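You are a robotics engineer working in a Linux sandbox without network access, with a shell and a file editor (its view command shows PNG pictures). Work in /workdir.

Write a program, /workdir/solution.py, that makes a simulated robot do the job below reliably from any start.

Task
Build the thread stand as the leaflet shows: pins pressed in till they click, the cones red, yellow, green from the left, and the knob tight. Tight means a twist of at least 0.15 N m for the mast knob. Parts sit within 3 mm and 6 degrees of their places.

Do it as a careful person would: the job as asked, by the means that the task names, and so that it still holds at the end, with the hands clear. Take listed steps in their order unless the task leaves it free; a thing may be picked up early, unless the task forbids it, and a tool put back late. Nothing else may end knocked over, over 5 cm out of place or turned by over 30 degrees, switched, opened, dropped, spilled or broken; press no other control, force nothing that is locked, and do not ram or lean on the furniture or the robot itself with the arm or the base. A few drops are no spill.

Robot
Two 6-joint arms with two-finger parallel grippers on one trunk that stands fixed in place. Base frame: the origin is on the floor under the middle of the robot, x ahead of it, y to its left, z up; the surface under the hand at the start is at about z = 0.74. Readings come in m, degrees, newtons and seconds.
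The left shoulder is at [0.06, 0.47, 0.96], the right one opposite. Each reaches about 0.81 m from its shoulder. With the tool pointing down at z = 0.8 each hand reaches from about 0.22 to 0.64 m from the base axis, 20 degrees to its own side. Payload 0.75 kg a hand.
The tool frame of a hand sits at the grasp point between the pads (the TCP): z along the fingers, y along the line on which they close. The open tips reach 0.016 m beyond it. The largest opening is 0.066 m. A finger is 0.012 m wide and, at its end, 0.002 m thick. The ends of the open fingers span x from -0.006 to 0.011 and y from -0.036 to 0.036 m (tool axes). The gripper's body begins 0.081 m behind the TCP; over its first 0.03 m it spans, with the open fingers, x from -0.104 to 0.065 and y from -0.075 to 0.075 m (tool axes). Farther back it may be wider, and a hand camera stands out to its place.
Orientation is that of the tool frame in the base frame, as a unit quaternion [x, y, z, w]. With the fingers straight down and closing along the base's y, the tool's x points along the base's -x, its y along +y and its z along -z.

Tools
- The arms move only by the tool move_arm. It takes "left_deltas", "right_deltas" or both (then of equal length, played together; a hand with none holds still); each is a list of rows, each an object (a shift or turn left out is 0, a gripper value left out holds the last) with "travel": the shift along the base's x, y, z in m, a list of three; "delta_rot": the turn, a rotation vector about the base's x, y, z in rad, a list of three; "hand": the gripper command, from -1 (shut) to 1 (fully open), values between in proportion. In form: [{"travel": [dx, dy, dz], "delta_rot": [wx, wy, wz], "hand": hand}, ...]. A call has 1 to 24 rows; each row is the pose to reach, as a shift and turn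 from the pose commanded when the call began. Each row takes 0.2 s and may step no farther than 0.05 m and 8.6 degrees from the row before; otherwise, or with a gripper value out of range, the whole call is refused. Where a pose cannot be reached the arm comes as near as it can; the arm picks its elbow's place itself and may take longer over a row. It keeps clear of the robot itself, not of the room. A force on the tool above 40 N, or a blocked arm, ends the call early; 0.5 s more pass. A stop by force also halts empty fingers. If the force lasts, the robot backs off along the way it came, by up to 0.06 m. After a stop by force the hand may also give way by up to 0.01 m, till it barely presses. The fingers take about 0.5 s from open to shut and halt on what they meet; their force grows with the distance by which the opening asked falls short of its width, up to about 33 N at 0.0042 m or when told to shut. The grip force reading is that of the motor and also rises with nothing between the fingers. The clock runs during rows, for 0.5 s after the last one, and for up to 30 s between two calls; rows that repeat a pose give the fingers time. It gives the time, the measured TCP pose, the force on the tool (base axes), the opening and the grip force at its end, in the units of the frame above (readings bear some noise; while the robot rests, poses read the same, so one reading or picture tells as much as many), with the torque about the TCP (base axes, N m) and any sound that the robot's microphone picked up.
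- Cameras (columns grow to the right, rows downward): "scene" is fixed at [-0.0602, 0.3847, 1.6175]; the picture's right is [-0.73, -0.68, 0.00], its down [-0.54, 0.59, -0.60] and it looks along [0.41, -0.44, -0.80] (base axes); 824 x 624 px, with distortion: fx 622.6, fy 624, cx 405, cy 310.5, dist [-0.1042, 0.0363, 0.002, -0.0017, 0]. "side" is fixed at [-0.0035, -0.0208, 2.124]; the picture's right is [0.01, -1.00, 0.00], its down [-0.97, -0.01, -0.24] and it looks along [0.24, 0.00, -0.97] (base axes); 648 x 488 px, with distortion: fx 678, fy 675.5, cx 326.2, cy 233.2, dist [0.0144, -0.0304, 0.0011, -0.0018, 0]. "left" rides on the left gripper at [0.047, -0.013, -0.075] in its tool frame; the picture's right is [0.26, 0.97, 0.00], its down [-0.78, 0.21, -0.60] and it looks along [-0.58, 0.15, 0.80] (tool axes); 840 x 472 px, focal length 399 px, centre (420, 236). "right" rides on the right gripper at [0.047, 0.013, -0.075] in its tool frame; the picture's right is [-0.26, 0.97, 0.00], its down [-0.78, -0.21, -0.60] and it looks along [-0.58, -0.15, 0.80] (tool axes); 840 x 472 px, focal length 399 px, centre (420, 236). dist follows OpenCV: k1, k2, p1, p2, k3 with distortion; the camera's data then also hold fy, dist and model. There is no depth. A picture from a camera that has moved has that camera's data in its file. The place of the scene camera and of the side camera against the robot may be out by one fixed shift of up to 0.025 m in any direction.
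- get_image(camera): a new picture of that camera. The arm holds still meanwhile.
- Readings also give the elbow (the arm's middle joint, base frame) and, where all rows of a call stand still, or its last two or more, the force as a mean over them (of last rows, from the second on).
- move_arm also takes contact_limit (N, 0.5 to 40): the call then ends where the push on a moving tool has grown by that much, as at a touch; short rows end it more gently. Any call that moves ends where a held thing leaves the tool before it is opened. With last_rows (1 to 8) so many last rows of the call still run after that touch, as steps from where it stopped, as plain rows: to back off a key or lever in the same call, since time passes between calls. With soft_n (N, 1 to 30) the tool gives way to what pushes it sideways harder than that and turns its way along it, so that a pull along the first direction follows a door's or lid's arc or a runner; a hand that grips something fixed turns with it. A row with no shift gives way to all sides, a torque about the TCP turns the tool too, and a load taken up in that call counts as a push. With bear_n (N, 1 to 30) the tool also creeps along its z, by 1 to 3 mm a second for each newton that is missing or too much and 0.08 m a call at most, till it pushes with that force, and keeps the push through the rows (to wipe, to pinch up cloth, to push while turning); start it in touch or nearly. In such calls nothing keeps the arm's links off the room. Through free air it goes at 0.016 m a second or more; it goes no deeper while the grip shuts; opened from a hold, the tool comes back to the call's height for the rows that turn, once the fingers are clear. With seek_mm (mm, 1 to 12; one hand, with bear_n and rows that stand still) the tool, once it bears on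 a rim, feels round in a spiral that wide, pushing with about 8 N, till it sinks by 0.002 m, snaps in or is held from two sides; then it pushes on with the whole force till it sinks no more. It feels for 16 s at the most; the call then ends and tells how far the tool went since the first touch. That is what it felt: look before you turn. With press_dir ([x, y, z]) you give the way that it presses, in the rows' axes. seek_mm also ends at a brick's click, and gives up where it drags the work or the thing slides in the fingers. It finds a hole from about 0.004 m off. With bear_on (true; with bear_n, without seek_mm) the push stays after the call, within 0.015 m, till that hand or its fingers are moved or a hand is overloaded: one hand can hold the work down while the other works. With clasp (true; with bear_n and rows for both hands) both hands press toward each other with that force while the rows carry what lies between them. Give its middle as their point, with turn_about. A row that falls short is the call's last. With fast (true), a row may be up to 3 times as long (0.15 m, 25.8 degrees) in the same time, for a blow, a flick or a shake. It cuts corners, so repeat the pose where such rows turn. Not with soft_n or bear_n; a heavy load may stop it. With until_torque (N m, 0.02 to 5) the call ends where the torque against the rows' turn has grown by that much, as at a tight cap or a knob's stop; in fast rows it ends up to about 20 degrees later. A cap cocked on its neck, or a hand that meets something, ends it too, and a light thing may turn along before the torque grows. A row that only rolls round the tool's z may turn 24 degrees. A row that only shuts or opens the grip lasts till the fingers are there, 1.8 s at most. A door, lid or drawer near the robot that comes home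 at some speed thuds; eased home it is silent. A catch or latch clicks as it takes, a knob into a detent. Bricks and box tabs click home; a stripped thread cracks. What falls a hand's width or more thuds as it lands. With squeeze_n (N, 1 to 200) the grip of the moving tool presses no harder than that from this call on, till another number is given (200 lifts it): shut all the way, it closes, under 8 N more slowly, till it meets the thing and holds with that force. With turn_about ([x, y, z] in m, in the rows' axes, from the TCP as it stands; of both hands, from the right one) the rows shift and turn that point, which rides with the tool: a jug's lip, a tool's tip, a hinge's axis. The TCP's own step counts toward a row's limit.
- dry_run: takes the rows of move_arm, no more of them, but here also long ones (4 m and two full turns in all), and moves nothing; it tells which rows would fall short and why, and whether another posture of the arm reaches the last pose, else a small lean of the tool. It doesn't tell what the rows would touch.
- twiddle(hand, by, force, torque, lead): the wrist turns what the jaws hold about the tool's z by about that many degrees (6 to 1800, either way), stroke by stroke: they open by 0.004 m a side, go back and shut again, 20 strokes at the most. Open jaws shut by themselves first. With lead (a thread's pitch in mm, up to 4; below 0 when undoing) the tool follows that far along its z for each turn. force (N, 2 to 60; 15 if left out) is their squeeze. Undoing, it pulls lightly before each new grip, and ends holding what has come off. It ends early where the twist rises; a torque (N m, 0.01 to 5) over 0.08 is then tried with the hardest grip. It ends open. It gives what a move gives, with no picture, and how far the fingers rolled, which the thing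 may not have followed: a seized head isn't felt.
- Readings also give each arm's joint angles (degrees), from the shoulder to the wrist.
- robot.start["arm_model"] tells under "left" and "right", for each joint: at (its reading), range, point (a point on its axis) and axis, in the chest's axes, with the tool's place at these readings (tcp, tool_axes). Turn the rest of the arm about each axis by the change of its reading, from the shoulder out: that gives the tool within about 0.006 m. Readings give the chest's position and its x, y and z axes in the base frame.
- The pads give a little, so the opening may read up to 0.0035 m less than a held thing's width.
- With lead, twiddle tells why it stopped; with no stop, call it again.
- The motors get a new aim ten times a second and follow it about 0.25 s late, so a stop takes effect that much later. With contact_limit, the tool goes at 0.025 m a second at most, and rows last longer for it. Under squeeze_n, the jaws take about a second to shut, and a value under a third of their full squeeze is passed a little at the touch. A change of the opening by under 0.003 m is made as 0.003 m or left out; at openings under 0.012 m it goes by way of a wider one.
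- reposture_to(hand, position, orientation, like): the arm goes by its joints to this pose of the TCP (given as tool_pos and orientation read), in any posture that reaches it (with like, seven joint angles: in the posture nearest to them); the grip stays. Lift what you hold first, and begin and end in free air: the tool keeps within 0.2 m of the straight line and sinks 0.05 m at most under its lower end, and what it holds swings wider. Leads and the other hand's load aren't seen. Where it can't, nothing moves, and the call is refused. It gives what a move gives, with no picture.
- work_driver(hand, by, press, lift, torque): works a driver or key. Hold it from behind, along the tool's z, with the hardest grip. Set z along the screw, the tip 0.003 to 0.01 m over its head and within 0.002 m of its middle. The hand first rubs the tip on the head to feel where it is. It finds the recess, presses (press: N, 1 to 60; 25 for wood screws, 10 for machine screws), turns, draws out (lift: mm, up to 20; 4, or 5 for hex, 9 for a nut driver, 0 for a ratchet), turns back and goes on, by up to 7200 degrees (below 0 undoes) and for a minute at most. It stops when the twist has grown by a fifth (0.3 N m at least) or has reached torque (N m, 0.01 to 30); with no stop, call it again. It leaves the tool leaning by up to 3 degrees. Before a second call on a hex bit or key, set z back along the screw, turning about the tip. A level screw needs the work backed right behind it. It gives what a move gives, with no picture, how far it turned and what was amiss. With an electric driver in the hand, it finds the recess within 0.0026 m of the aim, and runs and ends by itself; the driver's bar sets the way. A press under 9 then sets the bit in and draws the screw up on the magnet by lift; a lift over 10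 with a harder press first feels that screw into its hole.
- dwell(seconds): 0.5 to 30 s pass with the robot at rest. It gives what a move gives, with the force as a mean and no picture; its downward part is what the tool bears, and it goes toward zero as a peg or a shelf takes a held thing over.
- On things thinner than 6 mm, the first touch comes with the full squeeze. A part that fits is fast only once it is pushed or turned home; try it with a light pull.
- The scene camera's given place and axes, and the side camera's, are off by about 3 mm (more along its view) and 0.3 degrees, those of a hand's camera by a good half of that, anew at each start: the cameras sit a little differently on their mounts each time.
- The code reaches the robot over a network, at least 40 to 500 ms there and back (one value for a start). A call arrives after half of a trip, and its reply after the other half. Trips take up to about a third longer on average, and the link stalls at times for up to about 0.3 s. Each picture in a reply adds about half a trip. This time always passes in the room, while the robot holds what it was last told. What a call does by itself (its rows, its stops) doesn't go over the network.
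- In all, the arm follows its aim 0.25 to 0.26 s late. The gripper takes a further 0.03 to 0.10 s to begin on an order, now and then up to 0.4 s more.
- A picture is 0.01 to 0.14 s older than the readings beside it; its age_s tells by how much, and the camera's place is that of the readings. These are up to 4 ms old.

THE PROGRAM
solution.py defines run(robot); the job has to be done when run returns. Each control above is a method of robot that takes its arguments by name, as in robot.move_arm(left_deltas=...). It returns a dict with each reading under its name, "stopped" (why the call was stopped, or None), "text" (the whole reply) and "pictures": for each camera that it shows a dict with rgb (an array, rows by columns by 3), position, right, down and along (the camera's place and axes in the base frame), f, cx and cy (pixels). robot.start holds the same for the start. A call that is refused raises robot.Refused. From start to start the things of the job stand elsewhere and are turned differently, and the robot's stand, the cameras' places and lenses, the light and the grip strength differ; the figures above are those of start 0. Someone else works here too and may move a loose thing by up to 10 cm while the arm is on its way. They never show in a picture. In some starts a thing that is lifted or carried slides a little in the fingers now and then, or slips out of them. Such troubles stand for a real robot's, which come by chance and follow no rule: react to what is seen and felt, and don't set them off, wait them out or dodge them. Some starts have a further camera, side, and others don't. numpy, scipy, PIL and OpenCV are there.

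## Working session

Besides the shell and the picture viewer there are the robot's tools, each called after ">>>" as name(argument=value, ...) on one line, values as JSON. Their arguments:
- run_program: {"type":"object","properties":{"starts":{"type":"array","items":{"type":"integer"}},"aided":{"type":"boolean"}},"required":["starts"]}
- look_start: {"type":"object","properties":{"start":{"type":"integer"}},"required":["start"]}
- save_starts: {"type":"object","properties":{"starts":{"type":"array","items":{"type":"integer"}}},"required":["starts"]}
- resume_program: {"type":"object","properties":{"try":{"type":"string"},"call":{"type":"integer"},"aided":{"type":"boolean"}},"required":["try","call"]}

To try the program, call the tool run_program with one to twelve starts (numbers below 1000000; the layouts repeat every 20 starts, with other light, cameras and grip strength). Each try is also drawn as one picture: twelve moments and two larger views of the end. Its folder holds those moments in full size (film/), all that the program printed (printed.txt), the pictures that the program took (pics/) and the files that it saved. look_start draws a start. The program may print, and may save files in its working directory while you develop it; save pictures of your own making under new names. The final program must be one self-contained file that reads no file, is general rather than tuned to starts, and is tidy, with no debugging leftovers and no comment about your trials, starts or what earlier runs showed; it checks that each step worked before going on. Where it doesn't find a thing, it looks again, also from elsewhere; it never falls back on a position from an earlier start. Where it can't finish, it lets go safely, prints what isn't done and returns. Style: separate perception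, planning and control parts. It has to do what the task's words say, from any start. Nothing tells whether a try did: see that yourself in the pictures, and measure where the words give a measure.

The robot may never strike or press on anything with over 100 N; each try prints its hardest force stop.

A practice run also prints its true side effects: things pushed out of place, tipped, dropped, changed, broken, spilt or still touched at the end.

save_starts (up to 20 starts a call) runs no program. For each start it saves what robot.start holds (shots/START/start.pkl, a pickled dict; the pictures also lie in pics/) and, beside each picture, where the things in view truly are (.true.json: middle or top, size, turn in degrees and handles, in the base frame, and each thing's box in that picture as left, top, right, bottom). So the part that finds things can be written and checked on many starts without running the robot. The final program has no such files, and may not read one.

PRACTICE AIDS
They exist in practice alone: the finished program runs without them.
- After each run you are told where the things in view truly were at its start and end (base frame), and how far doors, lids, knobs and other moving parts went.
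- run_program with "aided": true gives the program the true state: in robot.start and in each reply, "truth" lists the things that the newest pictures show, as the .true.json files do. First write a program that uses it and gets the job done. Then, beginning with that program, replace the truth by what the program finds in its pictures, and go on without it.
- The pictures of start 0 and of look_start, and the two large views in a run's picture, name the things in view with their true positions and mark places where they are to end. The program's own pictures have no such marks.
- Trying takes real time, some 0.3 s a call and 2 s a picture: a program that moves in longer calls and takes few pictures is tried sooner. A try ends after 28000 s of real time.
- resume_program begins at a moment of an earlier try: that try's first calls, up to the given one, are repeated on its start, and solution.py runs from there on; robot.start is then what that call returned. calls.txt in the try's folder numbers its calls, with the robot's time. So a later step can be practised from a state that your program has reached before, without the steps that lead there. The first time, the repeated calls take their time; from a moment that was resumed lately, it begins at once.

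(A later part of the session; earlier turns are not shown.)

```bash
cd /workdir; cat src/50_control.py src/70_job.py
```

```text
# ==================================================================================================
# Control
# ==================================================================================================

CLICKS = ("snap", "click")


class Link:
    """Makes the calls to the robot, and keeps its latest readings and the sounds that it heard."""

    def __init__(self, robot):
        self.robot, self.reading, self.sounds = robot, robot.start, []

    def ask(self, tool, **arguments):
        try:
            reply = getattr(self.robot, tool)(**arguments)
        except self.robot.Refused as refusal:
            raise Setback(f"the robot refused a call: {refusal}") from refusal
        if reply.get("heard"):
            self.sounds.append(reply["heard"])
        return reply

    def call(self, tool, **arguments):
        self.reading = self.ask(tool, **arguments)
        return self.reading

    def picture(self, camera):
        return self.ask("get_image", camera=camera)["pictures"][camera]

    def heard(self, *words):
        return any(word in sound for sound in self.sounds for word in words)


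class Hand:
    """Moves one arm. Its joints trail their commands by a play that depends on the way they last
    turned, so the commands lead by as much, and what is left is taken out by the readings."""

    PLAY = np.radians([0.14, 0.35, 0.22, 0.21, 0.17, 0.18])
    PLAY_BY_LOAD = np.radians([0, 0.07, 0.03, 0, 0, 0])   # these three for each N m
    SAG_BY_LOAD = np.radians([0, 0.16, 0.1, 0, 0, 0])
    GIVE = np.radians([1.2, 0.22, 0.25, 5.5, 1.5, 5.5])
    GRID = np.stack(np.meshgrid(*[np.linspace(-1, 1, 13)] * 3), -1).reshape(-1, 3)

    def __init__(self, link, arm):
        self.link, self.arm, self.name, self.chain = link, arm, arm.name, arm.chain
        self.aim = self.command(self.q, 0)                # the standing command to the joints
        self.load, self.hold = None, None                 # the part in the fingers, and its pose in the tool frame
        self.grasp = None

    @property
    def q(self):
        """The joint angles, refined by the tool's place, which is read more finely."""
        q = np.radians(self.link.reading[f"{self.name}_joint angles"])[JOINTS]
        slope = self.chain.slope(q)[:3]
        miss = self.link.reading[f"{self.name}_tool_pos"] - self.chain.forward(q)[:3, 3]
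        return q + slope.T @ np.linalg.solve(slope @ slope.T + 0.03 * np.eye(3), miss)

    @property
    def tool(self):
        return self.arm.tool(self.q)

    @property
    def opening(self):
        return self.link.reading[f"{self.name}_width"]

    @property
    def force(self):
        """How hard the tool seems to bear down, in newtons; friction in the joints adds to it."""
        reading = self.link.reading
        return reading.get(f"{self.name}_mean force", reading[f"{self.name}_wrist_force"])[2]

    def grips(self, grasp):
        return -5 * MM < self.opening - grasp.width < 5 * MM

    def points(self):
        """Points all over the gripper and its load, in the tool frame."""
        solids = placed(self.load.kind.solids, self.hold) if self.load else []
        return np.vstack([gripper_points(self.opening)] + [surface_points(solid, 12 * MM) for solid in solids])

    def miss(self, goal, point):
        """The shift that a point of the tool still has to make to lie as it does at a tool pose."""
        return carry(goal, point) - carry(self.tool, point)

    def height(self, goal, point):
        return -self.miss(goal, point)[2]

    def slope(self, point):
        return np.kron(np.eye(2), self.arm.calibration.frame(self.name)[:3, :3]) @ self.chain.slope(self.q, point)

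    def play(self, q):
        return self.PLAY + self.PLAY_BY_LOAD * np.abs(self.chain.weight_torques(q))

    def command(self, q, way):
        """The command that holds a posture after the joints have turned forward (1) or back (-1)."""
        return q + self.play(q) * way - self.SAG_BY_LOAD * self.chain.weight_torques(q)

    def send(self, poses, **options):
        """Plays the rows from one commanded pose through some more, and waits on the last."""
        steps = poses[:1]
        for start, end in zip(poses, poses[1:]):
            twist = gap(end, start)
            pieces = int(1 + max(norm(twist[:3]) / 0.048, norm(twist[3:]) / (8.4 * DEG)))
            steps += [nudged(start, twist * (i + 1) / pieces) for i in range(pieces)]
        steps.append(steps[-1])
        for first in range(1, len(steps), 24):
            twists = [gap(t, steps[first - 1]) for t in steps[first:first + 24]]
            rows = [{"travel": twist[:3].tolist(), "delta_rot": twist[3:].tolist()} for twist in twists]
            stopped = self.link.call("move_arm", **{f"{self.name}_deltas": rows}, **options)["stopped"]
            if stopped:
                self.aim = self.command(self.q, 0)
                raise Stopped(f"the {self.name} arm {stopped}")

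    def aim_at(self, commands, **options):
        self.send([self.chain.forward(command) for command in [self.aim, *commands]], **options)
        self.aim = commands[-1]

    def set_fingers(self, opening, squeeze=200):
        row = {"hand": float(np.clip(2 * opening / FULL_OPENING - 1, -1, 1))}
        self.link.call("move_arm", **{f"{self.name}_deltas": [row, row]}, squeeze_n=squeeze)

    # ---- through free air ----

    def timed(self, path, step):
        """Resamples a joint path into rows of about `step`, with a gentle start and end."""
        tools = [self.chain.forward(q) for q in path]
        twists = np.array([gap(b, a) for a, b in zip(tools, tools[1:])])
        lengths = np.maximum(np.linalg.norm(twists[:, :3], axis=1), 0.28 * np.linalg.norm(twists[:, 3:], axis=1))
        run = np.r_[0, np.cumsum(lengths + 1e-9)]
        count = int(np.ceil(run[-1] / step + (2 if run[-1] > step else 0)))
        pace = np.cumsum([min(i + 1, count - i, 3) for i in range(count)])
        return np.array([np.interp(run[-1] * pace / pace[-1], run, angles) for angles in np.transpose(path)]).T

    def move(self, path, step=30 * MM, **options):
        """Runs through a joint path from the present posture."""
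        if path is None:
            raise Setback(f"the {self.name} arm has no way to its goal")
        last, way, commands = self.q, np.zeros(6), []
        for q in self.timed([last, *path], step):
            way, last = np.where(np.abs(q - last) > 0.01 * DEG, np.sign(q - last), way), q
            commands.append(self.command(q, way))
        self.aim_at(commands, **options)
        self.aim = self.aim + np.abs(way) * (self.q - last)

    def glide(self, goal, step=12 * MM, **options):
        """Moves the tool along a straight line."""
        self.move(straight_path(self.arm, self.tool, goal), step, **options)

    def back_off(self, distance=65 * MM):
        """Draws the tool back, or else up, as far as the arm has room to."""
        for share, way in product((1, 0.7, 0.4), [Z] if self.load else [-self.tool[:3, 2], Z]):
            path = straight_path(self.arm, self.tool, shifted(self.tool, share * distance * way))
            if path is not None:
                return self.move(path, 12 * MM)

    # ---- by small steps ----

    def shift(self, shift):
        """Shifts the command without turning it."""
        self.aim = self.aim + np.linalg.solve(self.slope(TIP), np.r_[shift, 0, 0, 0])
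        self.send([pose(), pose(shift @ self.arm.calibration.frame(self.name)[:3, :3])])

    def steer(self, goal, point, push=None):
        """One small step of a point of the tool toward its goal.

        The robot follows turns only coarsely, so the command is just shifted, by as much as takes
        up the play of the joints concerned. With `push` the tool may be in touch, and the step is
        planned for bearing down with so many newtons.
        """
        q, slope, want = self.q, self.slope(point), self.miss(goal, point)
        follow, give, play = np.linalg.inv(slope)[:, :3], self.GIVE * slope[2], self.play(q)
        lead, shift = self.aim - self.command(q, 0) + give * (push or 0), want
        for span in np.array([9, 2.4, 0.6]) * MM:
            shifts = shift + span * self.GRID
            leads = lead + shifts @ follow.T
            turns = leads - np.clip(leads, -play, play)
            errors = np.c_[(turns @ slope[:3].T - want) * [1, 1, 0.4], 0.04 * turns, 0.06 * (shifts - want)]
            best = np.argmin((errors ** 2).sum(1))
            shift = shifts[best]
        self.shift(shift)
        turned = self.q - q
        short = turns[best] - turned
        if push is not None:
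            short -= give * (slope[2] @ short) / (slope[2] @ give)
        self.aim = self.aim - 0.6 * short
        if push is None:
            self.aim = np.where(np.abs(turned) > 0.15 * DEG, self.command(self.q, np.sign(turned)), self.aim)

    def approach(self, goal, point, way=Z, tolerance=0.7 * MM):
        """Brings a point of the tool to its goal with a run-up from the side `way`."""
        across = unit(np.cross(Z, carry(goal, point) - self.arm.shoulder))
        for tries in range(4):
            self.glide(shifted(goal, 19 * MM * way + 3 * MM * across), 8 * MM)
            self.glide(shifted(goal, 9 * MM * way + 1 * MM * across), 5 * MM)
            for distance, aside in ((5, 0.4), (2.3, 0), (0, 0)):
                self.steer(shifted(goal, (distance * way + aside * across) * MM), point)
            if norm(np.cross(self.miss(goal, point), way)) < tolerance * (1 + tries / 3):
                return

    # ---- in touch ----

    def softness(self, point):
        """How far the command has to sink for each newton of push."""
        slope = self.slope(point)[2]
        return slope @ (self.GIVE * slope)

    def push(self, point, more):
        """Bears down harder, by leading each joint as far as it will give."""
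        self.aim_at([self.aim - self.GIVE * self.slope(point)[2] * more])

    def lower(self, goal, point, floor, force=7, step=2 * MM, axis=Z):
        """Lowers a point of the tool along an axis through its goal, to the height `floor` over
        that or till it bears on something with about `force`. Returns the height that it came to."""
        height, push, softness, free = self.height(goal, point), 0, self.softness(point), min(self.force, 3)
        for _ in range(60):
            borne, aside = self.force - free, norm(self.miss(shifted(goal, height * axis), point))
            if height < floor or (push > 0 and borne > force) or push > 1.6 * force:
                break
            if push == 0 or (push < 2 and borne < 2.5 and aside > 0.7 * MM):
                asked = min(step, height - floor + MM)
                self.steer(shifted(goal, (height - asked) * axis), point, 0)
            elif push < 3 and borne < 6:
                asked = 2.2 * MM
                self.shift(-asked * axis)
            else:
                asked = force / 4 * softness
                self.push(point, force / 4)
            sunk = height - self.height(goal, point)
            dbg("      lower %.1f" % push, -self.miss(goal, point) / MM, self.force, tload(self))  # DEBUG
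            height, push = height - sunk, 0 if sunk > asked / 2 else push + (asked - sunk) / softness
        return height

    def press(self, goal, point, force):
        """Presses harder by steps, keeping a point of the tool over its goal, till something
        clicks or the force reads that high."""
        for _ in range(36):
            if self.force > force or self.link.heard(*CLICKS):
                break
            slope, aside = self.slope(point)[:3], self.miss(goal, point) * [1, 1, 0]
            more = np.interp(norm(aside), [MM, 3 * MM], [2.5, 0.5])
            self.shift(0.8 * aside - more * slope @ (self.GIVE * slope[2]))
            dbg("      press", -self.miss(goal, point) / MM, self.force, self.link.sounds, tpin(self.link.reading))  # DEBUG

    def ease(self):
        """Takes the push off the tool, and takes it back down if it rises."""
        height = self.tool[2, 3]
        self.aim_at([self.command(self.q, 0.7 * np.clip(-self.slope(TIP)[2] / 0.15, -1, 1))])
        for _ in range(4):
            if self.tool[2, 3] > height + 0.8 * MM:
                dbg("      risen", (self.tool[2, 3] - height) / MM)  # DEBUG
                self.shift(-3 * MM * Z)


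# ==================================================================================================
# The workplace: where things are, kept up to date by looking
# ==================================================================================================

class Part:
    def __init__(self, kind, colour):
        self.kind, self.colour = kind, colour
        self.name = f"{colour} {kind.name}" if kind is CONE else kind.name
        self.pose, self.last_pose = None, None            # while its place is not known, and before that
        self.depth = 0                                    # by which it sits in or on something
        self.origin, self.home = None, None               # the seats that it was last taken from and fitted on
        self.failures = Counter()                         # for each hand and grasp

    def lose(self):
        self.pose, self.last_pose = None, self.pose

    @property
    def seat(self):
        return Seat(None, self.pose, self.depth, self.kind.repeat)

    @property
    def place(self):
        return self.pose[:3, 3]

    @property
    def solids(self):
        return [] if self.pose is None else placed(self.kind.solids, self.pose)


class Workplace:
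    """Both hands, and what has been learnt about the arms and the things on the board."""

    REST = np.radians([15, -25, 105, 0, 95, 15])
    UNSURVEYED = [box([-0.3, -0.5, 0], [0.3, 0.5, 0.12])]

    def __init__(self, robot):
        self.link = Link(robot)
        chains = {name: Chain(robot.start, name) for name in SIDES}
        mounts = {name: find_mount(View(robot.start["pictures"][name]), side, robot.start[f"{name}_width"])
                  for name, side in SIDES.items()}
        self.calibration = Calibration(chains, mounts, pose([0.4, 0, BOARD_HEIGHT]))
        self.hands = [Hand(self.link, Arm(name, self.calibration)) for name in SIDES]
        self.parts = ([Part(CONE, colour) for colour in ("red", "yellow", "green")]
                      + [Part(GUIDE, "orange"), Part(MAST, "grey")] + [Part(HOLDER, "white") for _ in HOLES]
                      + [Part(KNOB, "dark")] + [Part(PIN, "grey") for _ in HOLES])
        self.fitted = []

    def loose(self, kind, colour=None):
        return [part for part in self.parts
                if part.kind is kind and colour in (None, part.colour) and part not in self.fitted]

    def other(self, hand):
        return next(other for other in self.hands if other is not hand)

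    def fixtures(self):
        return FIXTURES + placed(SURROUNDINGS, self.calibration.frame("left"))

    def things(self, *without):
        """The solids of all that is on the board or in a hand."""
        for hand in self.hands:
            if hand.load:
                hand.load.pose = hand.tool @ hand.hold
        return self.fixtures() + [s for part in self.parts if part not in without for s in part.solids]

    def obstacles(self, hand):
        other = self.other(hand)
        unsure = self.UNSURVEYED if any(part.pose is None for part in self.parts) else []
        return self.things(hand.load) + unsure + gripper_solids(other.tool, other.opening)

    def travel(self, hand, q):
        """Takes a hand to a posture, by way of its rest if there is no more direct way."""
        def way(start, goal):
            return clear_path(hand.arm, start, goal, hand.points(), self.obstacles(hand))

        legs = [way(hand.q, q)]
        if legs[0] is None:
            legs = [way(hand.q, self.REST), way(self.REST, q)]
        for leg in legs:
            hand.move(leg, (28 if hand.load else 42) * MM)

    def reach(self, hand, tool):
        q = hand.arm.joints(tool, 0.7)
        if q is None:
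            raise Setback(f"the {hand.name} arm cannot reach its goal")
        self.travel(hand, q)

    def rest(self, hand):
        if np.abs(hand.q - self.REST).max() > 8 * DEG:
            self.travel(hand, self.REST)

    # ---- pictures ----

    def snap(self, hand):
        """A picture from a hand, with the camera's expected pose and that pose's covariance."""
        view, other = View(self.link.picture(hand.name)), self.other(hand)
        view.pose, covariance = self.calibration.camera(hand.name, hand.q, view)
        hide_fingers(view, view.pose @ inverse(hand.arm.mount), hand.opening)
        hide_fingers(view, other.tool, other.opening, 3)
        view.arm_screens = [box(*corners, other.tool) for corners in GRIPPER_BOXES]
        return view, covariance

    def look(self, hand):
        """A picture from a hand; it refines the calibration if it shows enough of the landmarks."""
        view, covariance = self.snap(hand)
        view.screens = view.arm_screens + [s._replace(half=s.half + 2 * MM) for s in self.things()[len(FIXTURES):]]
        fit = find_camera(view, covariance)
        view.is_placed = fit.found > max(0.7 * fit.expected, 30)
        if view.is_placed:
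            self.calibration.add(hand.name, hand.q, view, fit)
            view.pose = self.calibration.camera(hand.name, hand.q, view)[0]
        return view

    def screened(self, views, part):
        """Some views, set up so that all but one part hides what lies behind it."""
        for view in views:
            view.screens = view.arm_screens + [s._replace(half=s.half - 0.5 * MM * is_low(s)) for s in self.things(part)]
        return views

    def vantages(self, hand, point, distance, **options):
        return vantages(hand.arm, point, distance, hand.points(), self.obstacles(hand), **options)

    # ---- the first look round ----

    def find_stand(self):
        """Looks over the bench from high up till the base plate shows, and tells which hand saw it."""
        for y in (0.05, -0.1, 0.2):
            for hand in self.hands:
                self.rest(self.other(hand))
                choice = self.vantages(hand, np.array([0, y * SIDES[hand.name], 0]), 0.33, tilts=(0, 15))
                self.travel(hand, min(choice, key=lambda v: hand.arm.strain(v.q) + norm(v.q[3:6:2]) / 4).q)
                stand = find_plate(self.snap(hand)[0])
                if stand is not None:
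                    self.calibration.first_stand = self.calibration.first_stand @ stand
                    return hand
        raise Setback("the base plate is nowhere to be seen")

    def calibrate(self, hand):
        """Looks at the plate from the postures that teach most about the arm's errors."""
        self.rest(self.other(hand))
        choice = [v for distance in (0.24, 0.31) for v in self.vantages(hand, PLATE_TOP * Z, distance)]
        good = 0

        def merit(v):
            doubt = np.linalg.slogdet(self.calibration.camera(hand.name, v.q)[1])[1] if good else -2 * norm(v.q[3:6:2])
            return doubt - 2 * hand.arm.strain(v.q) - norm(v.q - hand.q) / 2

        for _ in range(14):
            best = max(choice, key=merit)
            choice = [v for v in choice if v is not best]
            self.travel(hand, best.q)
            good += self.look(hand).is_placed
            if good == 5:
                return
        raise Setback(f"the {hand.name} camera cannot make out the base plate")

    def sweep(self, hand, aims, swing):
        """Pictures of some places on the board, taken by turns from a little left and right."""
        self.rest(self.other(hand))
        views = []
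        for i, aim in enumerate(aims):
            bearing = hand.arm.outward(aim) + swing * (-1) ** i
            choice = self.vantages(hand, aim, 0.29, tilts=(-15, 0, 15, 30))
            if choice:
                best = min(choice, key=lambda v: hand.arm.strain(v.q) + abs(wrapped(heading(v.tool @ pose(rotation=DOWN)) - bearing))
                           + 2 * lean(v.tool @ pose(rotation=DOWN)))
                self.travel(hand, best.q)
                views.append(self.look(hand))
        return views

    def identify(self, views, part):
        """The fit of a part among the things in some views that are not accounted for, or None."""
        kind, others = part.kind, [s for other in self.parts for s in other.solids]
        twins = [s for other in self.parts if other.kind is kind for s in other.solids]
        body, sure = surface_points(kind.solids[0], 10 * MM), 0.72 if part.last_pose is None else 0.82
        self.screened(views, part)
        fits, guesses = [], []

        def attempts():
            if part.last_pose is not None:
                yield fit_near(views, kind, part.last_pose, spread(2, 2))
            for hole in RACK_HOLES if kind is PIN else []:
                yield fit_resting(views, kind, pose(hole), 2)
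            for stance in stances(kind, part.colour):
                spotted = spot(views, kind, stance, 5)
                guesses.extend(spotted[:2])
                yield from (fit_resting(views, kind, guess) for guess in spotted)
            if part.last_pose is not None and max(map(match, fits), default=0) < 0.72:
                yield from (fit_leaning(views, kind, guess) for guess in guesses)

        def is_possible(t):
            centre = middle(kind, t)[None]
            return (clearance(carry(t, body), others) > -4 * MM and clearance(centre, RESTS + twins) > 2 * MM
                    and clearance(centre, [LEAFLET]) > 18 * MM)

        for fit in attempts():
            if is_possible(fit.pose):
                fits.append(fit)
                if match(fit) > sure:
                    break
        dbg("   identify", part.name, [(round(match(f), 2), round(lean(f.pose) / DEG)) for f in fits]) if len(fits) > 1 else 0  # DEBUG
        return max((fit for fit in fits if match(fit) > 0.62), key=match, default=None)

    def recheck(self, views, part):
        """Measures a part anew if some views show its place, and gives it up for lost if it is not there."""
        fit = fit_near(self.screened(views, part), part.kind, part.pose, spread([2, 2, 0.4], [0.3, 0.3, 2]))
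        dbg("   recheck", part.name, round(match(fit), 2), fit.expected, gap(fit.pose, part.pose) / TWIST_UNITS) if match(fit) < 0.7 or norm(gap(fit.pose, part.pose)[:3]) > 2 * MM else 0  # DEBUG
        if match(fit) > 0.6:
            part.pose = fit.pose
        elif fit.expected > 60:
            part.lose()

    def recognise(self, views):
        """Finds in some views the parts whose places are not known, or no longer hold."""
        held = [hand.load for hand in self.hands]
        dump_survey(self, views)  # DEBUG
        for part in self.parts:
            if part.pose is not None and part not in self.fitted + held:
                self.recheck(views, part)
        for part in sorted(self.parts, key=lambda part: part.pose is None):
            fit = self.identify(views, part) if part.pose is None else None
            if fit:
                moved = part.last_pose is None or norm(gap(fit.pose, part.last_pose)[:3]) > 8 * MM
                part.pose, part.depth = fit.pose, 0 if moved else part.depth
                dbg("   found", part.name, round(match(fit), 2), part.place / MM, lean(fit.pose) / DEG, show(views, part.kind, fit.pose)) if part.last_pose is not None else 0  # DEBUG
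            for view, solid in product(views, part.solids):
                view.mask(view.taken, surface_points(solid, 50 * MM), 2)

    def survey(self):
        """Looks over the board, from other sides again if need be, till all parts have been found."""
        aims = [(-0.07, 0.19), (0.08, 0.2), (0.08, 0.33), (-0.07, 0.32)]
        if any(part.last_pose is not None for part in self.parts):
            aims = [(0.08, 0.06), (-0.07, 0.05)] + aims
        for swing in np.radians([20, -45, 70]):
            views = []
            for hand in self.hands:
                side = SIDES[hand.name]
                views += self.sweep(hand, [np.array([x, side * y, 0.02]) for x, y in aims], side * swing)
            self.recognise(views)
            missing = [part.name for part in self.parts if part.pose is None]
            if not missing:
                return
        raise Setback(f"not found: {', '.join(missing)}")

    def begin(self):
        first = self.find_stand()
        self.calibrate(first)
        self.calibrate(self.other(first))
        self.survey()
```

```bash
cd /workdir; cat src/80_steps.py
```

```text
# ==================================================================================================
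# Handling parts
# ==================================================================================================

SQUEEZE = {"cone": 20}                    # newtons, for what does not bear the full grip
TIGHT = 0.24                              # N m; well over what is asked, since the torque is read coarsely
PITCH, MOST_TURNS = 1 * MM, 14            # of the knob's thread


def doubt_about(point, part, shift, angle, frame=np.eye(4)):
    """The covariance of a part's pose if it may have shifted, and turned about a point, along a frame's axes."""
    to_part = lever(part.place - point) @ np.kron(np.eye(2), frame[:3, :3])
    return to_part @ spread(shift, angle) @ to_part.T


def sight(work, views, part, doubt):
    """Looks for a part near where it is thought to be; notes its pose and tells whether it is there."""
    fit = fit_near(work.screened(views, part), part.kind, part.pose, doubt)
    if part.kind is PIN and is_oblong(PIN, fit.pose):     # from afar its two ends look alike
        other_way = fit_part(views, PIN, end_for_end(PIN, fit.pose), spread(1.5, 0.5))
        fit = other_way if match(other_way) > match(fit) + 0.03 else fit
    dbg("   sight", part.name, round(match(fit), 2), fit.expected, gap(fit.pose, part.pose) / TWIST_UNITS, [int(v.is_placed) for v in views], show(views, part.kind, fit.pose))  # DEBUG
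    if match(fit) > 0.45:
        part.pose = fit.pose
    return match(fit) > 0.45


def confirm(work, views, part, doubt):
    """Measures a part that no hand holds, and gives it up for lost if it is not there."""
    if not sight(work, views, part, doubt):
        part.lose()
        raise Setback(f"the {part.name} is not where it should be")


def take_hold(work, transfer):
    """Takes a close look at a part and grips it."""
    hand, part, grasp = transfer.hand, transfer.part, transfer.grasp
    in_part = inverse(part.pose) @ transfer.pick
    work.rest(work.other(hand))
    hand.set_fingers(FULL_OPENING)
    work.reach(hand, backed(transfer.pick))
    confirm(work, [work.look(hand)], part, spread(2, 1.5) if part.depth else spread([2, 2, 0.4], [0.3, 0.3, 2]))
    tool = part.pose @ in_part
    if norm(gap(tool, transfer.pick)[3:]) > 20 * DEG:
        raise Setback(f"the {part.name} lies otherwise than it seemed to")
    hand.set_fingers(grasp.opening)
    hand.glide(backed(tool, 50 * MM))
    hand.approach(tool, PINCH, -tool[:3, 2], 1.5 * MM)
    hand.set_fingers(0, SQUEEZE.get(part.kind.name, 200))
    dbg("   width", hand.opening, "hold err", gap(inverse(hand.tool) @ part.pose, inverse(in_part)) / TWIST_UNITS)  # DEBUG
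    if not hand.grips(grasp):
        part.lose()
        raise Setback(f"the fingers closed to {hand.opening / MM:.0f} mm on the {part.name}")
    hold = inverse(hand.tool) @ part.pose
    hand.grasp, hand.hold = grasp, shifted(hold, (inverse(in_part) - hold)[1, 3] * Y)


def pick(work, transfer):
    hand, part = transfer.hand, transfer.part
    take_hold(work, transfer)
    hand.load, part.origin = part, part.seat
    hand.glide(part.origin.raised(hand.tool), 7 * MM)


def watch(work, hand, targets, tools, count=2):
    """Pictures by the other hand, from different sides, of some points beside a hand's working poses."""
    watcher = work.other(hand)
    watcher.set_fingers(FULL_OPENING)
    swollen = [s._replace(half=s.half + 12 * MM) for tool in tools for s in gripper_solids(tool, FULL_OPENING)]
    body = gripper_solids(tools[0], hand.opening)
    screens = [s._replace(half=s.half - 2 * MM) for s in work.things(hand.load) + body[:1] + body[2:]]
    screens = [s for s in screens if distances(targets, [s]).min() > 0]
    middle, across, sights, views = np.mean(targets, axis=0), tools[0][:3, 1], [], []

    def merit(v):
        way = unit(middle - v.eye)
        flat = unit(way[:2])
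        fresh = 1 - abs(flat @ sights[0]) ** 2 if sights else abs(flat @ unit(across[:2]))
        return (3 * np.mean(~blocked(v.eye, targets, screens)) + 1.5 * fresh - 1.2 * abs(way[2] + 0.3)
                - 5 * norm(middle - v.eye) - watcher.arm.strain(v.q))

    choice = [v for distance in (0.17, 0.21, 0.26, 0.33) for v in vantages(
        watcher.arm, middle, distance, watcher.points(), work.things() + swollen, (0, 15, 30, 45))]
    for _ in range(count):
        for best in sorted(choice, key=merit, reverse=True)[:8]:
            path = clear_path(watcher.arm, watcher.q, best.q, watcher.points(), work.obstacles(watcher))
            if path is not None:
                watcher.move(path, 42 * MM)
                views.append(work.look(watcher))
                sights.append(unit((middle - best.eye)[:2]))
                break
    if not views:
        raise Setback(f"the {watcher.name} hand finds no place to watch from")
    return views


def bring(work, hand, seat, tool):
    """Carries a part to over its seat, and measures how it lies in the fingers and where the seat is."""
    part, before = hand.load, hand.hold
    work.reach(hand, seat.raised(tool))
    targets = seat.place + np.outer(seat.depth + np.array([1, 6, 14, 22, 30]) * MM, seat.axis)
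    views = watch(work, hand, targets, [*seat.moves(tool), tool]) + [work.look(hand)]
    doubt = doubt_about(carry(hand.tool, PINCH), part, [3, 0.6, 3], [1.2, 5, 1.2], hand.tool)
    if not (sight(work, views, part, doubt) or sight(work, views, part, 9 * doubt)):
        raise Setback(f"the {part.name} does not show in the fingers")
    hand.hold = inverse(hand.tool) @ part.pose
    base = seat.base
    if base:                              # it can lean in its hole, and mostly stands upright
        base.pose = pose(base.home.place, turn(Z * heading(base.pose)))
        sight(work, views, base, doubt_about(base.place + PEG_LENGTH * Z, base, 0.4, [1.5, 1.5, 2]))
    if norm(gap(hand.hold, before)[3:]) > 8 * DEG:
        raise Setback(f"the {part.name} has turned in the fingers")


def search_offsets(count):
    """Level offsets around a place, the nearest first."""
    return [0.6 * MM * np.sqrt(i) * turn(Z * 2.4 * i) @ X for i in range(count)]


def enter(hand, seat, lead, force, slack=0.7 * MM):
    """Lowers a held part by `lead` past the first touch, trying beside the spot if it meets a rim.

    Returns the tool pose for the seated part.
    """
    point, target = hand.hold[:3, 3], seat.tool(hand)
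    for offset in search_offsets(8):
        goal = shifted(target, offset)
        hand.approach(shifted(goal, (seat.depth + 3 * MM) * seat.axis), point, tolerance=slack)
        dbg("    peck", offset / MM, -hand.miss(goal, point) / MM, hand.force)  # DEBUG
        if hand.lower(goal, point, seat.depth - lead, force, axis=seat.axis) < seat.depth - lead:
            return goal
        hand.ease()
    raise Setback(f"the {hand.load.name} does not go on")


def let_go(hand, seat):
    """Opens the fingers and backs them off the part."""
    part = hand.load
    hand.ease()
    part.pose, part.depth, hand.load = hand.tool @ hand.hold, seat.depth, None
    hand.set_fingers(hand.grasp.opening)
    hand.back_off()
    hand.set_fingers(FULL_OPENING)


def inspect(work, part, guess, doubt):
    """Measures a part that has just been let go, with both hands' cameras."""
    part.pose = guess
    confirm(work, [work.look(hand) for hand in work.hands], part, doubt)


def set_down(work, hand, seat):
    """Sets a held part down on a flat place, and measures how it has come to rest."""
    part, tool, point = hand.load, seat.tool(hand), hand.hold[:3, 3]
    hand.glide(shifted(tool, 16 * MM * Z), 8 * MM)
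    hand.lower(tool, point, -10 * MM, 4, 3 * MM)
    let_go(hand, seat)
    inspect(work, part, shifted(part.pose, (seat.place - part.place) * Z), spread([2, 2, 0.6], 2))


# ---- the ways of fitting ---------------------------------------------------------------------------

def press_on(work, pin, seat):
    """Presses on the top of a pin with shut fingertips, and measures how it stands then."""
    top = carry(pin.pose, PIN_LENGTH * Z)
    options = []
    for hand in work.hands:
        for tilt in np.radians([-3, 3, 8, 15, 22, 30]):
            point = TIP + 4 * MM * X * np.clip((tilt + 3 * DEG) / (8 * DEG), 0, 1)
            tool = tool_at(top, attitude(hand.arm.outward(top), tilt), point)
            posture = best_posture(hand.arm, [tool], lambda t: [shifted(t, LIFT * Z)], 0, work.things(pin))
            if posture.tool is not None:
                options.append((posture.cost + ((tilt + 3 * DEG) / (20 * DEG)) ** 2, hand, tool, point))
    if not options:
        raise Setback("no hand reaches the top of the pin")
    _, hand, tool, point = min(options, key=lambda option: option[0])
    dbg("   press_on", hand.name, hand.arm.joints(tool) / DEG)  # DEBUG
    work.rest(work.other(hand))
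    hand.set_fingers(0)
    work.reach(hand, shifted(tool, LIFT * Z))
    hand.approach(shifted(tool, 3.5 * MM * Z), point)
    if abs(hand.lower(tool, point, -3 * MM, 4)) < 3 * MM:
        hand.press(shifted(hand.tool, (seat.place - top) * [1, 1, 0]), point, 35)
    hand.ease()
    hand.glide(shifted(hand.tool, LIFT * Z), 8 * MM)
    hand.set_fingers(FULL_OPENING)
    views = [work.look(hand)] + watch(work, hand, carry(pin.pose, np.outer([20, 40, 60, 80], Z) * MM), [hand.tool], 1)
    confirm(work, views, pin, doubt_about(pin.place, pin, [0.5, 0.5, 3], 2.5))


def wedge_in(work, hand, seat):
    """Pushes a pin into its hole as far as the grip on it allows."""
    pin = hand.load
    work.link.sounds.clear()
    goal = enter(hand, seat, 3.6 * MM, 13)
    hand.lower(goal, hand.hold[:3, 3], 5.3 * MM, 12)
    let_go(hand, seat)
    wedged = 0 if work.link.heard(*CLICKS) else 4.5 * MM
    inspect(work, pin, shifted(seat.nearest(pin.pose), wedged * Z), spread([0.5, 0.5, 1.5], 2.5))


def click_in(work, pin, seat):
    """Presses on a wedged pin till it clicks."""
    for _ in range(3):
        if not work.link.heard(*CLICKS):
            press_on(work, pin, seat)
    if not work.link.heard(*CLICKS):
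        raise Setback("the pin does not click")


def slide_on(work, hand, seat):
    """Lowers a part onto a pin or the stud, or into the socket, till it rests."""
    part, point = hand.load, hand.hold[:3, 3]
    slack = {"cone": 4 * MM, "holder": 1.2 * MM}.get(part.kind.name, 0.7 * MM)
    lead, step = (4 * MM, 2 * MM) if part.kind is KNOB else (9 * MM, 6 * MM)
    goal = enter(hand, seat, lead, 4.5, slack)
    height = hand.lower(goal, point, -6 * MM, 4.5, step, seat.axis)
    if part.kind is CONE:                 # it has play on its holder, and bearing down shifts it
        hand.approach(shifted(goal, (height + MM) * seat.axis), point)
    let_go(hand, seat)
    guess = shifted(seat.nearest(part.pose), height * seat.axis * (part.kind is KNOB))
    inspect(work, part, guess, spread([1, 1, 3], 2))


def thread_on(work, hand, seat):
    """Threads the guide over the stud, and then works it onto the square stub."""
    guide, point, stub = hand.load, hand.hold[:3, 3], MAST_STUB - MAST_SHOULDER
    target = enter(hand, seat, 7 * MM, 4)
    for offset in search_offsets(12):
        goal = shifted(target, offset)
        if offset.any():
            hand.glide(shifted(goal, (stub + 8 * MM) * Z), 5 * MM)
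        if hand.lower(goal, point, -3 * MM, 4, axis=seat.axis) < stub / 2:
            break
    let_go(hand, seat)
    inspect(work, guide, guide.pose, spread([1, 1, 2], 2))


class Wrench:
    """A hand that has taken hold of the knob on its stud, and turns it stroke by stroke."""

    def __init__(self, work, knob, seat):
        site = Site(seat._replace(swing=30 * DEG), work.things(knob))
        transfer = plan_transfer(work.hands, knob, site, site)
        if transfer is None:
            raise Setback("no hand can turn the knob")
        take_hold(work, transfer._replace(pick=shifted(transfer.pick, knob.place - seat.place)))
        hand = transfer.hand
        self.hand, self.seat, self.tool = hand, seat, seat.tool(hand)
        self.grip = carry(hand.hold, KNOB_HEIGHT / 2 * Z)
        cones = [solid for part in work.fitted if part.kind is CONE for solid in part.solids]
        self.start, self.end = swing_range(hand.arm, self.tool, seat, work.fixtures() + cones)
        self.height = 0                                   # of the knob over its seat

    def swing(self, angle, step, **options):
        goal = shifted(self.seat.turned(self.tool, angle), max(self.height, 0) * self.seat.axis)
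        self.hand.move(straight_path(self.hand.arm, self.hand.tool, goal, self.grip), step, **options)
        return goal

    def stroke(self, step):
        """Turns the knob clockwise, and tells whether the torque has risen."""
        try:
            self.swing(self.end, step, until_torque=TIGHT)
        except Stopped as stop:
            if "torque" not in str(stop):
                raise
            return True
        self.height -= PITCH * (self.start - self.end) / (2 * np.pi)
        return False

    def regrip(self):
        self.hand.set_fingers(FULL_OPENING)
        goal = self.swing(self.start, 40 * MM)
        for _ in range(3):
            if norm(self.hand.miss(goal, self.grip)) > 2.5 * MM:
                self.hand.steer(goal, self.grip)
        self.hand.set_fingers(0)
        if not self.hand.grips(self.hand.grasp):
            raise Setback("the fingers have lost the knob")

    def tighten(self):
        """Presses the knob on and turns it till the torque has stopped two strokes in a row."""
        self.height, stops = self.hand.lower(self.tool, self.hand.hold[:3, 3], 0, 3, axis=self.seat.axis), 0
        dbg("   arc", self.start / DEG, self.end / DEG, self.height / MM)  # DEBUG
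        for _ in range(int(MOST_TURNS * 2 * np.pi / (self.start - self.end))):
            stops = stops + 1 if self.stroke(12 * MM if stops else 35 * MM) else 0
            dbg("    stroke", stops, round(self.height / MM, 1), self.hand.link.reading[self.hand.name + "_wrist_torque"], -self.hand.miss(self.tool, self.grip) / MM, tload(self.hand, KNOB), tload(self.hand, GUIDE))  # DEBUG
            if self.hand.link.heard("crack"):
                raise Setback("the knob's thread has cracked")
            if stops == 2:
                return
            self.regrip()
        raise Setback("the knob does not get tight")

    def square_up(self, aside, angle):
        """Takes out a shift and a turn of the mast's top, within the play of its socket, and lets go."""
        hand = self.hand
        goal = shifted(swung(hand.tool, carry(hand.tool, self.grip), Z * np.clip(-angle, 0, 4 * DEG)), -aside)
        hand.move(straight_path(hand.arm, hand.tool, goal, self.grip))
        for _ in range(3):
            if norm(hand.miss(goal, self.grip)[:2]) > 0.8 * MM:
                hand.steer(goal, self.grip)
        hand.set_fingers(FULL_OPENING)
        hand.back_off()


def measure_top(work, hand, knob):
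    """Measures the mast and what is on it; returns how far the guide is shifted aside and turned."""
    mast, guide = knob.home.base, work.fitted[-1]
    targets = carry(mast.pose, np.outer([100, 130, 160, 180, 200], Z) * MM)
    views = watch(work, hand, targets, [hand.tool]) + [work.look(hand)]
    mast.pose = pose(mast.home.place, turn(Z * heading(mast.pose)))
    sight(work, views, mast, doubt_about((mast.place + SOCKET) / 2, mast, 0.3, [1, 1, 2]))
    guide.pose, knob.pose = guide.home.pose, knob.home.pose
    if not (sight(work, views, guide, spread([1.5, 1.5, 0.7], [1, 1, 2]))
            and sight(work, views, knob, spread([1.5, 1.5, 2], 1))):
        raise Setback("the top of the mast cannot be made out")
    dbg("   top", (guide.place - SOCKET)[:2] / MM, round(heading(guide.pose) / DEG, 1), (knob.place - guide.place) / MM, tload(hand, KNOB), tload(hand, GUIDE))  # DEBUG
    return (guide.place - SOCKET) * [1, 1, 0], heading(guide.pose)


def screw_tight(work, knob, seat):
    """Turns the knob that sits on the stud till it is tight, and squares the mast up again."""
    guide = work.fitted[-1]
    for attempt in range(3):
        wrench = Wrench(work, knob, seat)
        if attempt == 0:
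            wrench.tighten()
        wrench.square_up(*measure_top(work, wrench.hand, knob))
        aside, angle = measure_top(work, wrench.hand, knob)
        if (knob.place - guide.place)[2] > GUIDE_HEIGHT + 2 * MM:
            raise Setback("the knob has stopped short of the guide")
        if norm(aside) < 1.8 * MM and abs(angle) < 3.5 * DEG:
            return
    raise Setback("the mast does not stand straight")
```

```bash
cd /workdir; cat src/90_run.py; cat dev/sol.py dev/rec.py dev/t7.py dev/ed.py dev/sv2.py
```

```text
# ==================================================================================================
# The job
# ==================================================================================================

ATTEMPTS = 8
EASY = 1.2                                # the cost of a transfer that needs no second thought

# One of some parts is `put` on a seat. If it needs it, it is then made fast there by `fasten`;
# till then it may stand `proud` of its place.
Step = namedtuple("Step", "kind colour seat put fasten proud", defaults=[None, 0])


def leaflet(fitted):
    """The leaflet's steps in their order; each is made up from the parts fitted before it."""
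    for hole in HOLES:
        yield Step(PIN, None, Seat(None, pose(hole - PEG_LENGTH * Z), PEG_LENGTH, 0), wedge_in, click_in, 5 * MM)
    over_pins = [Seat(pin, pose(PEG_LENGTH * Z), PIN_LENGTH - PEG_LENGTH, 0) for pin in fitted[:3]]
    for seat in over_pins:
        yield Step(HOLDER, None, seat, slide_on)
    for seat, colour in zip(over_pins, ("red", "yellow", "green")):
        yield Step(CONE, colour, seat, slide_on)
    in_socket = Seat(None, pose([*SOCKET[:2], PLATE_TOP]), SOCKET[2] - PLATE_TOP, np.pi / 2)
    yield Step(MAST, None, in_socket, slide_on)
    mast, stud = next(part for part in fitted if part.kind is MAST), MAST_LENGTH - MAST_SHOULDER
    square = turn(-Z * (heading(mast.pose) - 0.3 * wrapped(heading(mast.pose), np.pi / 2)))
    yield Step(GUIDE, None, Seat(mast, pose(MAST_SHOULDER * Z, square), stud, 2 * np.pi), thread_on)
    on_guide = Seat(mast, pose((MAST_SHOULDER + GUIDE_HEIGHT) * Z), stud - GUIDE_HEIGHT, 0)
    yield Step(KNOB, None, on_guide, slide_on, screw_tight, 6 * MM)


def is_put(part, step):
    distance, angle = step.seat.misfit(part.pose)
    return distance < 3.5 * MM + step.proud and angle < (12 if step.fasten else 5.5) * DEG


def choose(work, parts, seat, without=()):
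    """The first transfer of the best way to bring one of some parts to a seat, or None."""
    best, shoulders = None, [hand.arm.shoulder for hand in work.hands]
    for relays in range(3):
        for part in parts:
            solids = work.things(part, *without)
            stops = free_sites(part, solids, shoulders) if relays else []
            best = plan_route(work.hands, part, Site(part.seat, solids), Site(seat, solids),
                              best.cost if best else np.inf, stops, relays) or best
        if best and (relays or best.cost < EASY):
            dbg("  fetch", best.part.name, best.hand.name, round(best.cost, 2), round(best.grasp.cost, 2), best.hand.arm.joints(best.pick) / DEG, best.hand.arm.joints(best.place) / DEG, "" if best.seat is seat else ("relay", best.seat.place / MM, best.seat.pose[:3, 2]))  # DEBUG
            break
    return best


def make_room(work, part, seat):
    """A transfer that takes the nearest loose thing away, if such things keep a part from its seat."""
    centre = middle(part.kind, part.pose)
    elbow_room = placed([cylinder(0.13, 4 * MM, 6 * MM)], pose(centre * [1, 1, 0]))
    apart = {other: distances(centre[None], other.solids)[0] for other in work.parts
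             if other is not part and other not in work.fitted}
    near = sorted((other for other in apart if apart[other] < 0.12), key=apart.get)
    for other in near if choose(work, [part], seat, near) else []:
        solids = work.things(other)
        source = Site(other.seat, solids)
        for site in free_sites(other, solids + elbow_room, [other.place]):
            transfer = plan_transfer(work.hands, other, source, site, 2.5)
            if transfer:
                dbg("  make room", other.name, transfer.hand.name, round(transfer.cost, 2), other.place / MM, site.seat.place / MM)  # DEBUG
                return transfer
    raise Setback(f"no hand can bring the {part.name} to its place")


def next_transfer(work, parts, seat):
    """Chooses what to move next; a part that has fallen on the plate goes before the others."""
    fallen = [part for part in parts if ground(part.place) == PLATE_TOP]
    return choose(work, fallen, seat) or choose(work, parts, seat) or make_room(work, parts[0], seat)


def deliver(work, parts, step):
    """Puts one of some parts on its seat, by way of stops on the board if that is surer."""
    for _ in range(7):
        transfer = next_transfer(work, parts, step.seat)
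        hand, part, seat = transfer.hand, transfer.part, transfer.seat
        part.failures[hand.name, id(transfer.grasp)] += 1             # till it has worked
        pick(work, transfer)
        bring(work, hand, seat, transfer.place)
        (step.put if seat is step.seat else set_down)(work, hand, seat)
        part.failures[hand.name, id(transfer.grasp)] -= 1
        if seat is step.seat:
            return
        parts = [part] if part in parts else parts


def placing(work, hand, seat):
    """The best tool pose for a hand's load at a seat, as it now lies in the fingers, or None."""
    tools = [t @ inverse(hand.hold) for t in seat.poses()]
    return best_posture(hand.arm, tools, seat.moves, hand.grasp.opening, work.things(hand.load)).tool


def put_away(work, hand):
    """Sets a hand's load back where it was taken from, or else on a free place on the board."""
    part = hand.load
    seats = [site.seat for site in free_sites(part, work.things(part), [part.place])]
    for seat in [part.origin] * (part.origin.depth == 0) + seats:
        tool = placing(work, hand, seat)
        if tool is not None:
            work.reach(hand, seat.raised(tool))
            return set_down(work, hand, seat)
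    raise Setback(f"the {part.name} can be put down nowhere")


def carry_on(work, hand, step, once_more):
    """Tries once more to put a hand's load on its seat, or else puts it away to take it anew."""
    tool = placing(work, hand, step.seat) if once_more else None
    if tool is None:
        return put_away(work, hand)
    bring(work, hand, step.seat, tool)
    step.put(work, hand, step.seat)


def withdraw(work, hand):
    """Draws a hand back from whatever it is close to, with its load if it still has that."""
    if hand.load:
        hand.set_fingers(0, SQUEEZE.get(hand.load.kind.name, 200))
        if not hand.grips(hand.grasp):
            hand.load.lose()
            hand.load = None
    if not hand.load:
        hand.set_fingers(np.clip(hand.opening + 14 * MM, 26 * MM, FULL_OPENING))
    if clearance(carry(hand.tool, hand.points()), work.obstacles(hand)) < 12 * MM:
        hand.back_off(LIFT if hand.load else 50 * MM)
    if not hand.load:
        hand.set_fingers(FULL_OPENING)


def regroup(work):
    """After a setback, draws the hands back and looks for whatever has got lost."""
    for hand in work.hands:
        withdraw(work, hand)
    if any(part.pose is None for part in work.parts):
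        work.survey()


def perform(work, step):
    """Does one step of the leaflet, trying again after setbacks, and returns the part fitted."""
    parts = work.loose(step.kind, step.colour)
    for attempt in range(ATTEMPTS):
        try:
            if attempt:
                regroup(work)
            for hand in work.hands:
                if hand.load:
                    carry_on(work, hand, step, hand.load in parts and attempt % 3 != 0)
            if not any(is_put(part, step) for part in parts):
                deliver(work, parts, step)
            part = min(parts, key=lambda part: norm(part.place - step.seat.place))
            dbg("   seated", gap(part.pose, step.seat.nearest(part.pose)) / TWIST_UNITS)  # DEBUG
            if not is_put(part, step):
                distance, angle = step.seat.misfit(part.pose)
                raise Setback(f"the {part.name} is {distance / MM:.1f} mm and {angle / DEG:.0f} degrees off")
            part.home = step.seat
            if step.fasten:
                step.fasten(work, part, step.seat)
            return part
        except Setback as setback:
            print(f"Setback: {setback}")
            dbg("  SETBACK", getattr(work.link.robot, "n", ""), setback)  # DEBUG
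    raise Setback(f"the {parts[0].name} could not be fitted")


def build(work):
    for step in islice(leaflet(work.fitted), len(work.fitted), None):
        dbg("STEP", len(work.fitted), step.kind.name, getattr(work.link.robot, "n", ""), work.link.reading["time_s"])  # DEBUG
        checkpoint(work)  # DEBUG
        work.fitted.append(perform(work, step))


def stand_down(work):
    """Leaves both hands empty and at rest, as far as that can be done."""
    for action in (withdraw, put_away, Workplace.rest):
        for hand in work.hands:
            try:
                if hand.load or action is not put_away:
                    action(work, hand)
            except Setback as setback:
                print(f"While standing down: {setback}")


def run(robot):
    work = Workplace(robot)
    try:
        work.begin()
        build(work)
        print("The thread stand is built.")
    except (Setback, ArithmeticError, ValueError) as trouble:
        missing = [part.name for part in work.parts if part not in work.fitted]
        print(f"Not finished, as {trouble}. Not fitted: {', '.join(missing)}.")
    stand_down(work)
exec(open('/workdir/dev/lib.py').read())
import rec,os,time
KINDS={k.name:k for k in(PIN,HOLDER,CONE,MAST,GUIDE,KNOB)}
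class Pk(pickle.Pickler):
    def persistent_id(s,o): return o.name if isinstance(o,Kind) else 'robot' if isinstance(o,(rec.Recorder,rec.Replayer)) else None
def save(obj,robot):
    if isinstance(robot,rec.Recorder): Pk(open(f'ck{robot.n}.pkl','wb')).dump(obj);print('[ck %d]'%robot.n)
def restore(path,robot):
    u=pickle.Unpickler(open(path,'rb'));u.persistent_load=lambda k:robot if k=='robot' else KINDS[k];return u.load()
def resume(robot):
    """dev/resume.txt: run and call"""
    a=open('/workdir/dev/resume.txt').read().split()
    if robot.start['time_s']==0 if 'time_s' in robot.start else False: return rec.Recorder(robot),None
    r=rec.Recorder(robot,int(a[1]));return r,restore(f'/workdir/runs/{a[0]}/ck{a[1]}.pkl',r)
U6=np.r_[[MM]*3,[DEG]*3]
def truth(r,name,near=None):
    T=[t for t in r.get('truth',[]) if t['name']==name];return T
def tpin(r,name="spool pin",f=lambda t:abs(t["centre"][1])<.18 and t["centre"][0]>.33): return [(t["centre"],t.get("tilt")) for t in r.get("truth",[]) if t["name"]==name and f(t)][-1:]
"""Development only: records calls, replays them offline, keeps checkpoints."""
import pickle,os,glob,json,time
import numpy as np,cv2
class Refused(Exception): pass
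def slim(r):
    r=dict(r)
    if r.get('pictures'): r['pictures']={c:{**p,'rgb':cv2.imencode('.png',p['rgb'],[cv2.IMWRITE_PNG_COMPRESSION,1])[1]} for c,p in r['pictures'].items()}
    return r
def fat(r):
    r=dict(r)
    if r.get('pictures'): r['pictures']={c:{**p,'rgb':cv2.imdecode(p['rgb'],1)} for c,p in r['pictures'].items()}
    return r
class Recorder:
    def __init__(s,robot,first=0):
        s.r=robot;s.start=robot.start;s.Refused=robot.Refused;s.n=first;s.f=open('log.pkl','wb');pickle.dump((first,slim(s.start)),s.f)
    def __getattr__(s,name):
        def call(**a):
            r=getattr(s.r,name)(**a);s.n+=1;pickle.dump((s.n,name,a,slim(r)),s.f);s.f.flush();s.last=r;return r
        return call
def load(run):
    f=open(run+'/log.pkl','rb');first,start=pickle.load(f);L=[]
    while True:
        try: L.append(pickle.load(f))
        except EOFError: return first,fat(start),L
class End(BaseException): pass
class Replayer:
    Refused=Refused
    def __init__(s,run,at=None):
        first,s.start,s.L=load(run);s.n=first if at is None else at;s.L={c[0]:c for c in s.L}
    def __getattr__(s,name):
        def call(**a):
            s.n+=1
            if s.n not in s.L: raise End('log ends')
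            _,nm,b,r=s.L[s.n]
            if nm!=name or a.keys()!=b.keys(): raise End(f'diverged at {s.n}: {name} {list(a)} vs {nm} {list(b)}')
            s.last=fat(r);return s.last
        return call
import sys;sys.path.insert(0,'/workdir/dev')
from sv2 import *
import sol
sol.dump_survey=lambda *a:0
for path in sys.argv[1:]:
    w,V,T=load_rc(path);w.recognise(V)
    print(path,len(w.fitted),[(p.name,np.round(sol.middle(p.kind,p.pose)/MM),round(lean(p.pose)/DEG)) for p in w.parts if p not in w.fitted])
    i=len(w.fitted);step=list(islice(leaflet(w.fitted),i,i+1))[0]
    parts=[p for p in w.loose(step.kind,step.colour) if p.last_pose is not None]
    for k in range(7):
        t0=time.time()
        try: t=next_transfer(w,parts,step.seat)
        except Setback as e: print(e);break
        print('    time',round(time.time()-t0,1))
        if t.seat is step.seat: break
        t.part.pose=t.place@inverse(t.grasp.tool);t.part.depth=0
def sub(path,a,b,n=1):
    path='/workdir/src/'+path if not path.startswith('/') else path
    s=open(path).read();assert s.count(a)>=1,(path,a);open(path,'w').write(s.replace(a,b) if n==0 else s.replace(a,b,n))
def between(path,a,b,new):
    """replaces from the start of a up to (not including) b"""
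    path='/workdir/src/'+path
    s=open(path).read();i=s.index(a);j=s.index(b,i+len(a)) if b else len(s);open(path,'w').write(s[:i]+new+s[j:])
import sys;sys.path.insert(0,'/workdir/dev')
from sv import *
import sol
MID={'pin':43.5,'holder':15,'cone':52.5,'mast':103,'knob':8,'thread guide':4.3}
def middle(kind,t): return carry(t,np.array([-29.5*(kind is GUIDE),0,MID[kind.name]])*MM)
def load_rc(path):
    w,V=restore(path,None)
    for v in V: v.rgb=np.float32(cv2.imdecode(v.rgb,1));v.channels={'colour':v.rgb}
    run,n=path.split('/')[1],int(path.split('rc')[-1][:-4]);tp=path[:-4].replace('/rc','/tr')+'.pkl'
    if not os.path.exists(tp):
        first,start,L=rec.load('runs/'+run);s0=rec.load('runs/'+run)[1]
        T=[t for c in L if n-26<=c[0]<=n for t in c[3].get('truth',[])];b=np.r_[[t for t in T if t['name']=='stand base'][0]['centre'][:2],.749]
        pickle.dump({(t['name'],tuple(np.array(t['centre'])-b),t.get('tilt')) for t in T},open(tp,'wb'))
    return w,V,pickle.load(open(tp,'rb'))
def err(kind,t,T):
    return min(((norm(np.array(c)-middle(kind,t))/MM,tl) for nm,c,tl in T if nm==TRUE_NAMES[kind.name]),default=(999,0))
def show_spot(path,kind,si):
    w,V,T=load_rc(path)
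    for p in w.parts:
        if p.kind is kind and p not in w.fitted: p.pose=None
    q=w.parts;w.parts=[p for p in q if p.kind is not kind];w.recognise(V);w.parts=q
    part=w.loose(kind)[0];w.screened(V,part)
    return [(round(err(kind,g,T)[0]),round(match(fit_resting(V,kind,g)),2)) for g in spot(V,kind,stances(kind,part.colour)[si],10)]
if __name__=='__main__':
    sol.dbg=lambda *a:0;sol.dump_survey=lambda *a:0
    for p in sys.argv[1:]:
        print(p,show_spot(p,PIN,1 if 'start16/rc2' in p else 0))
```

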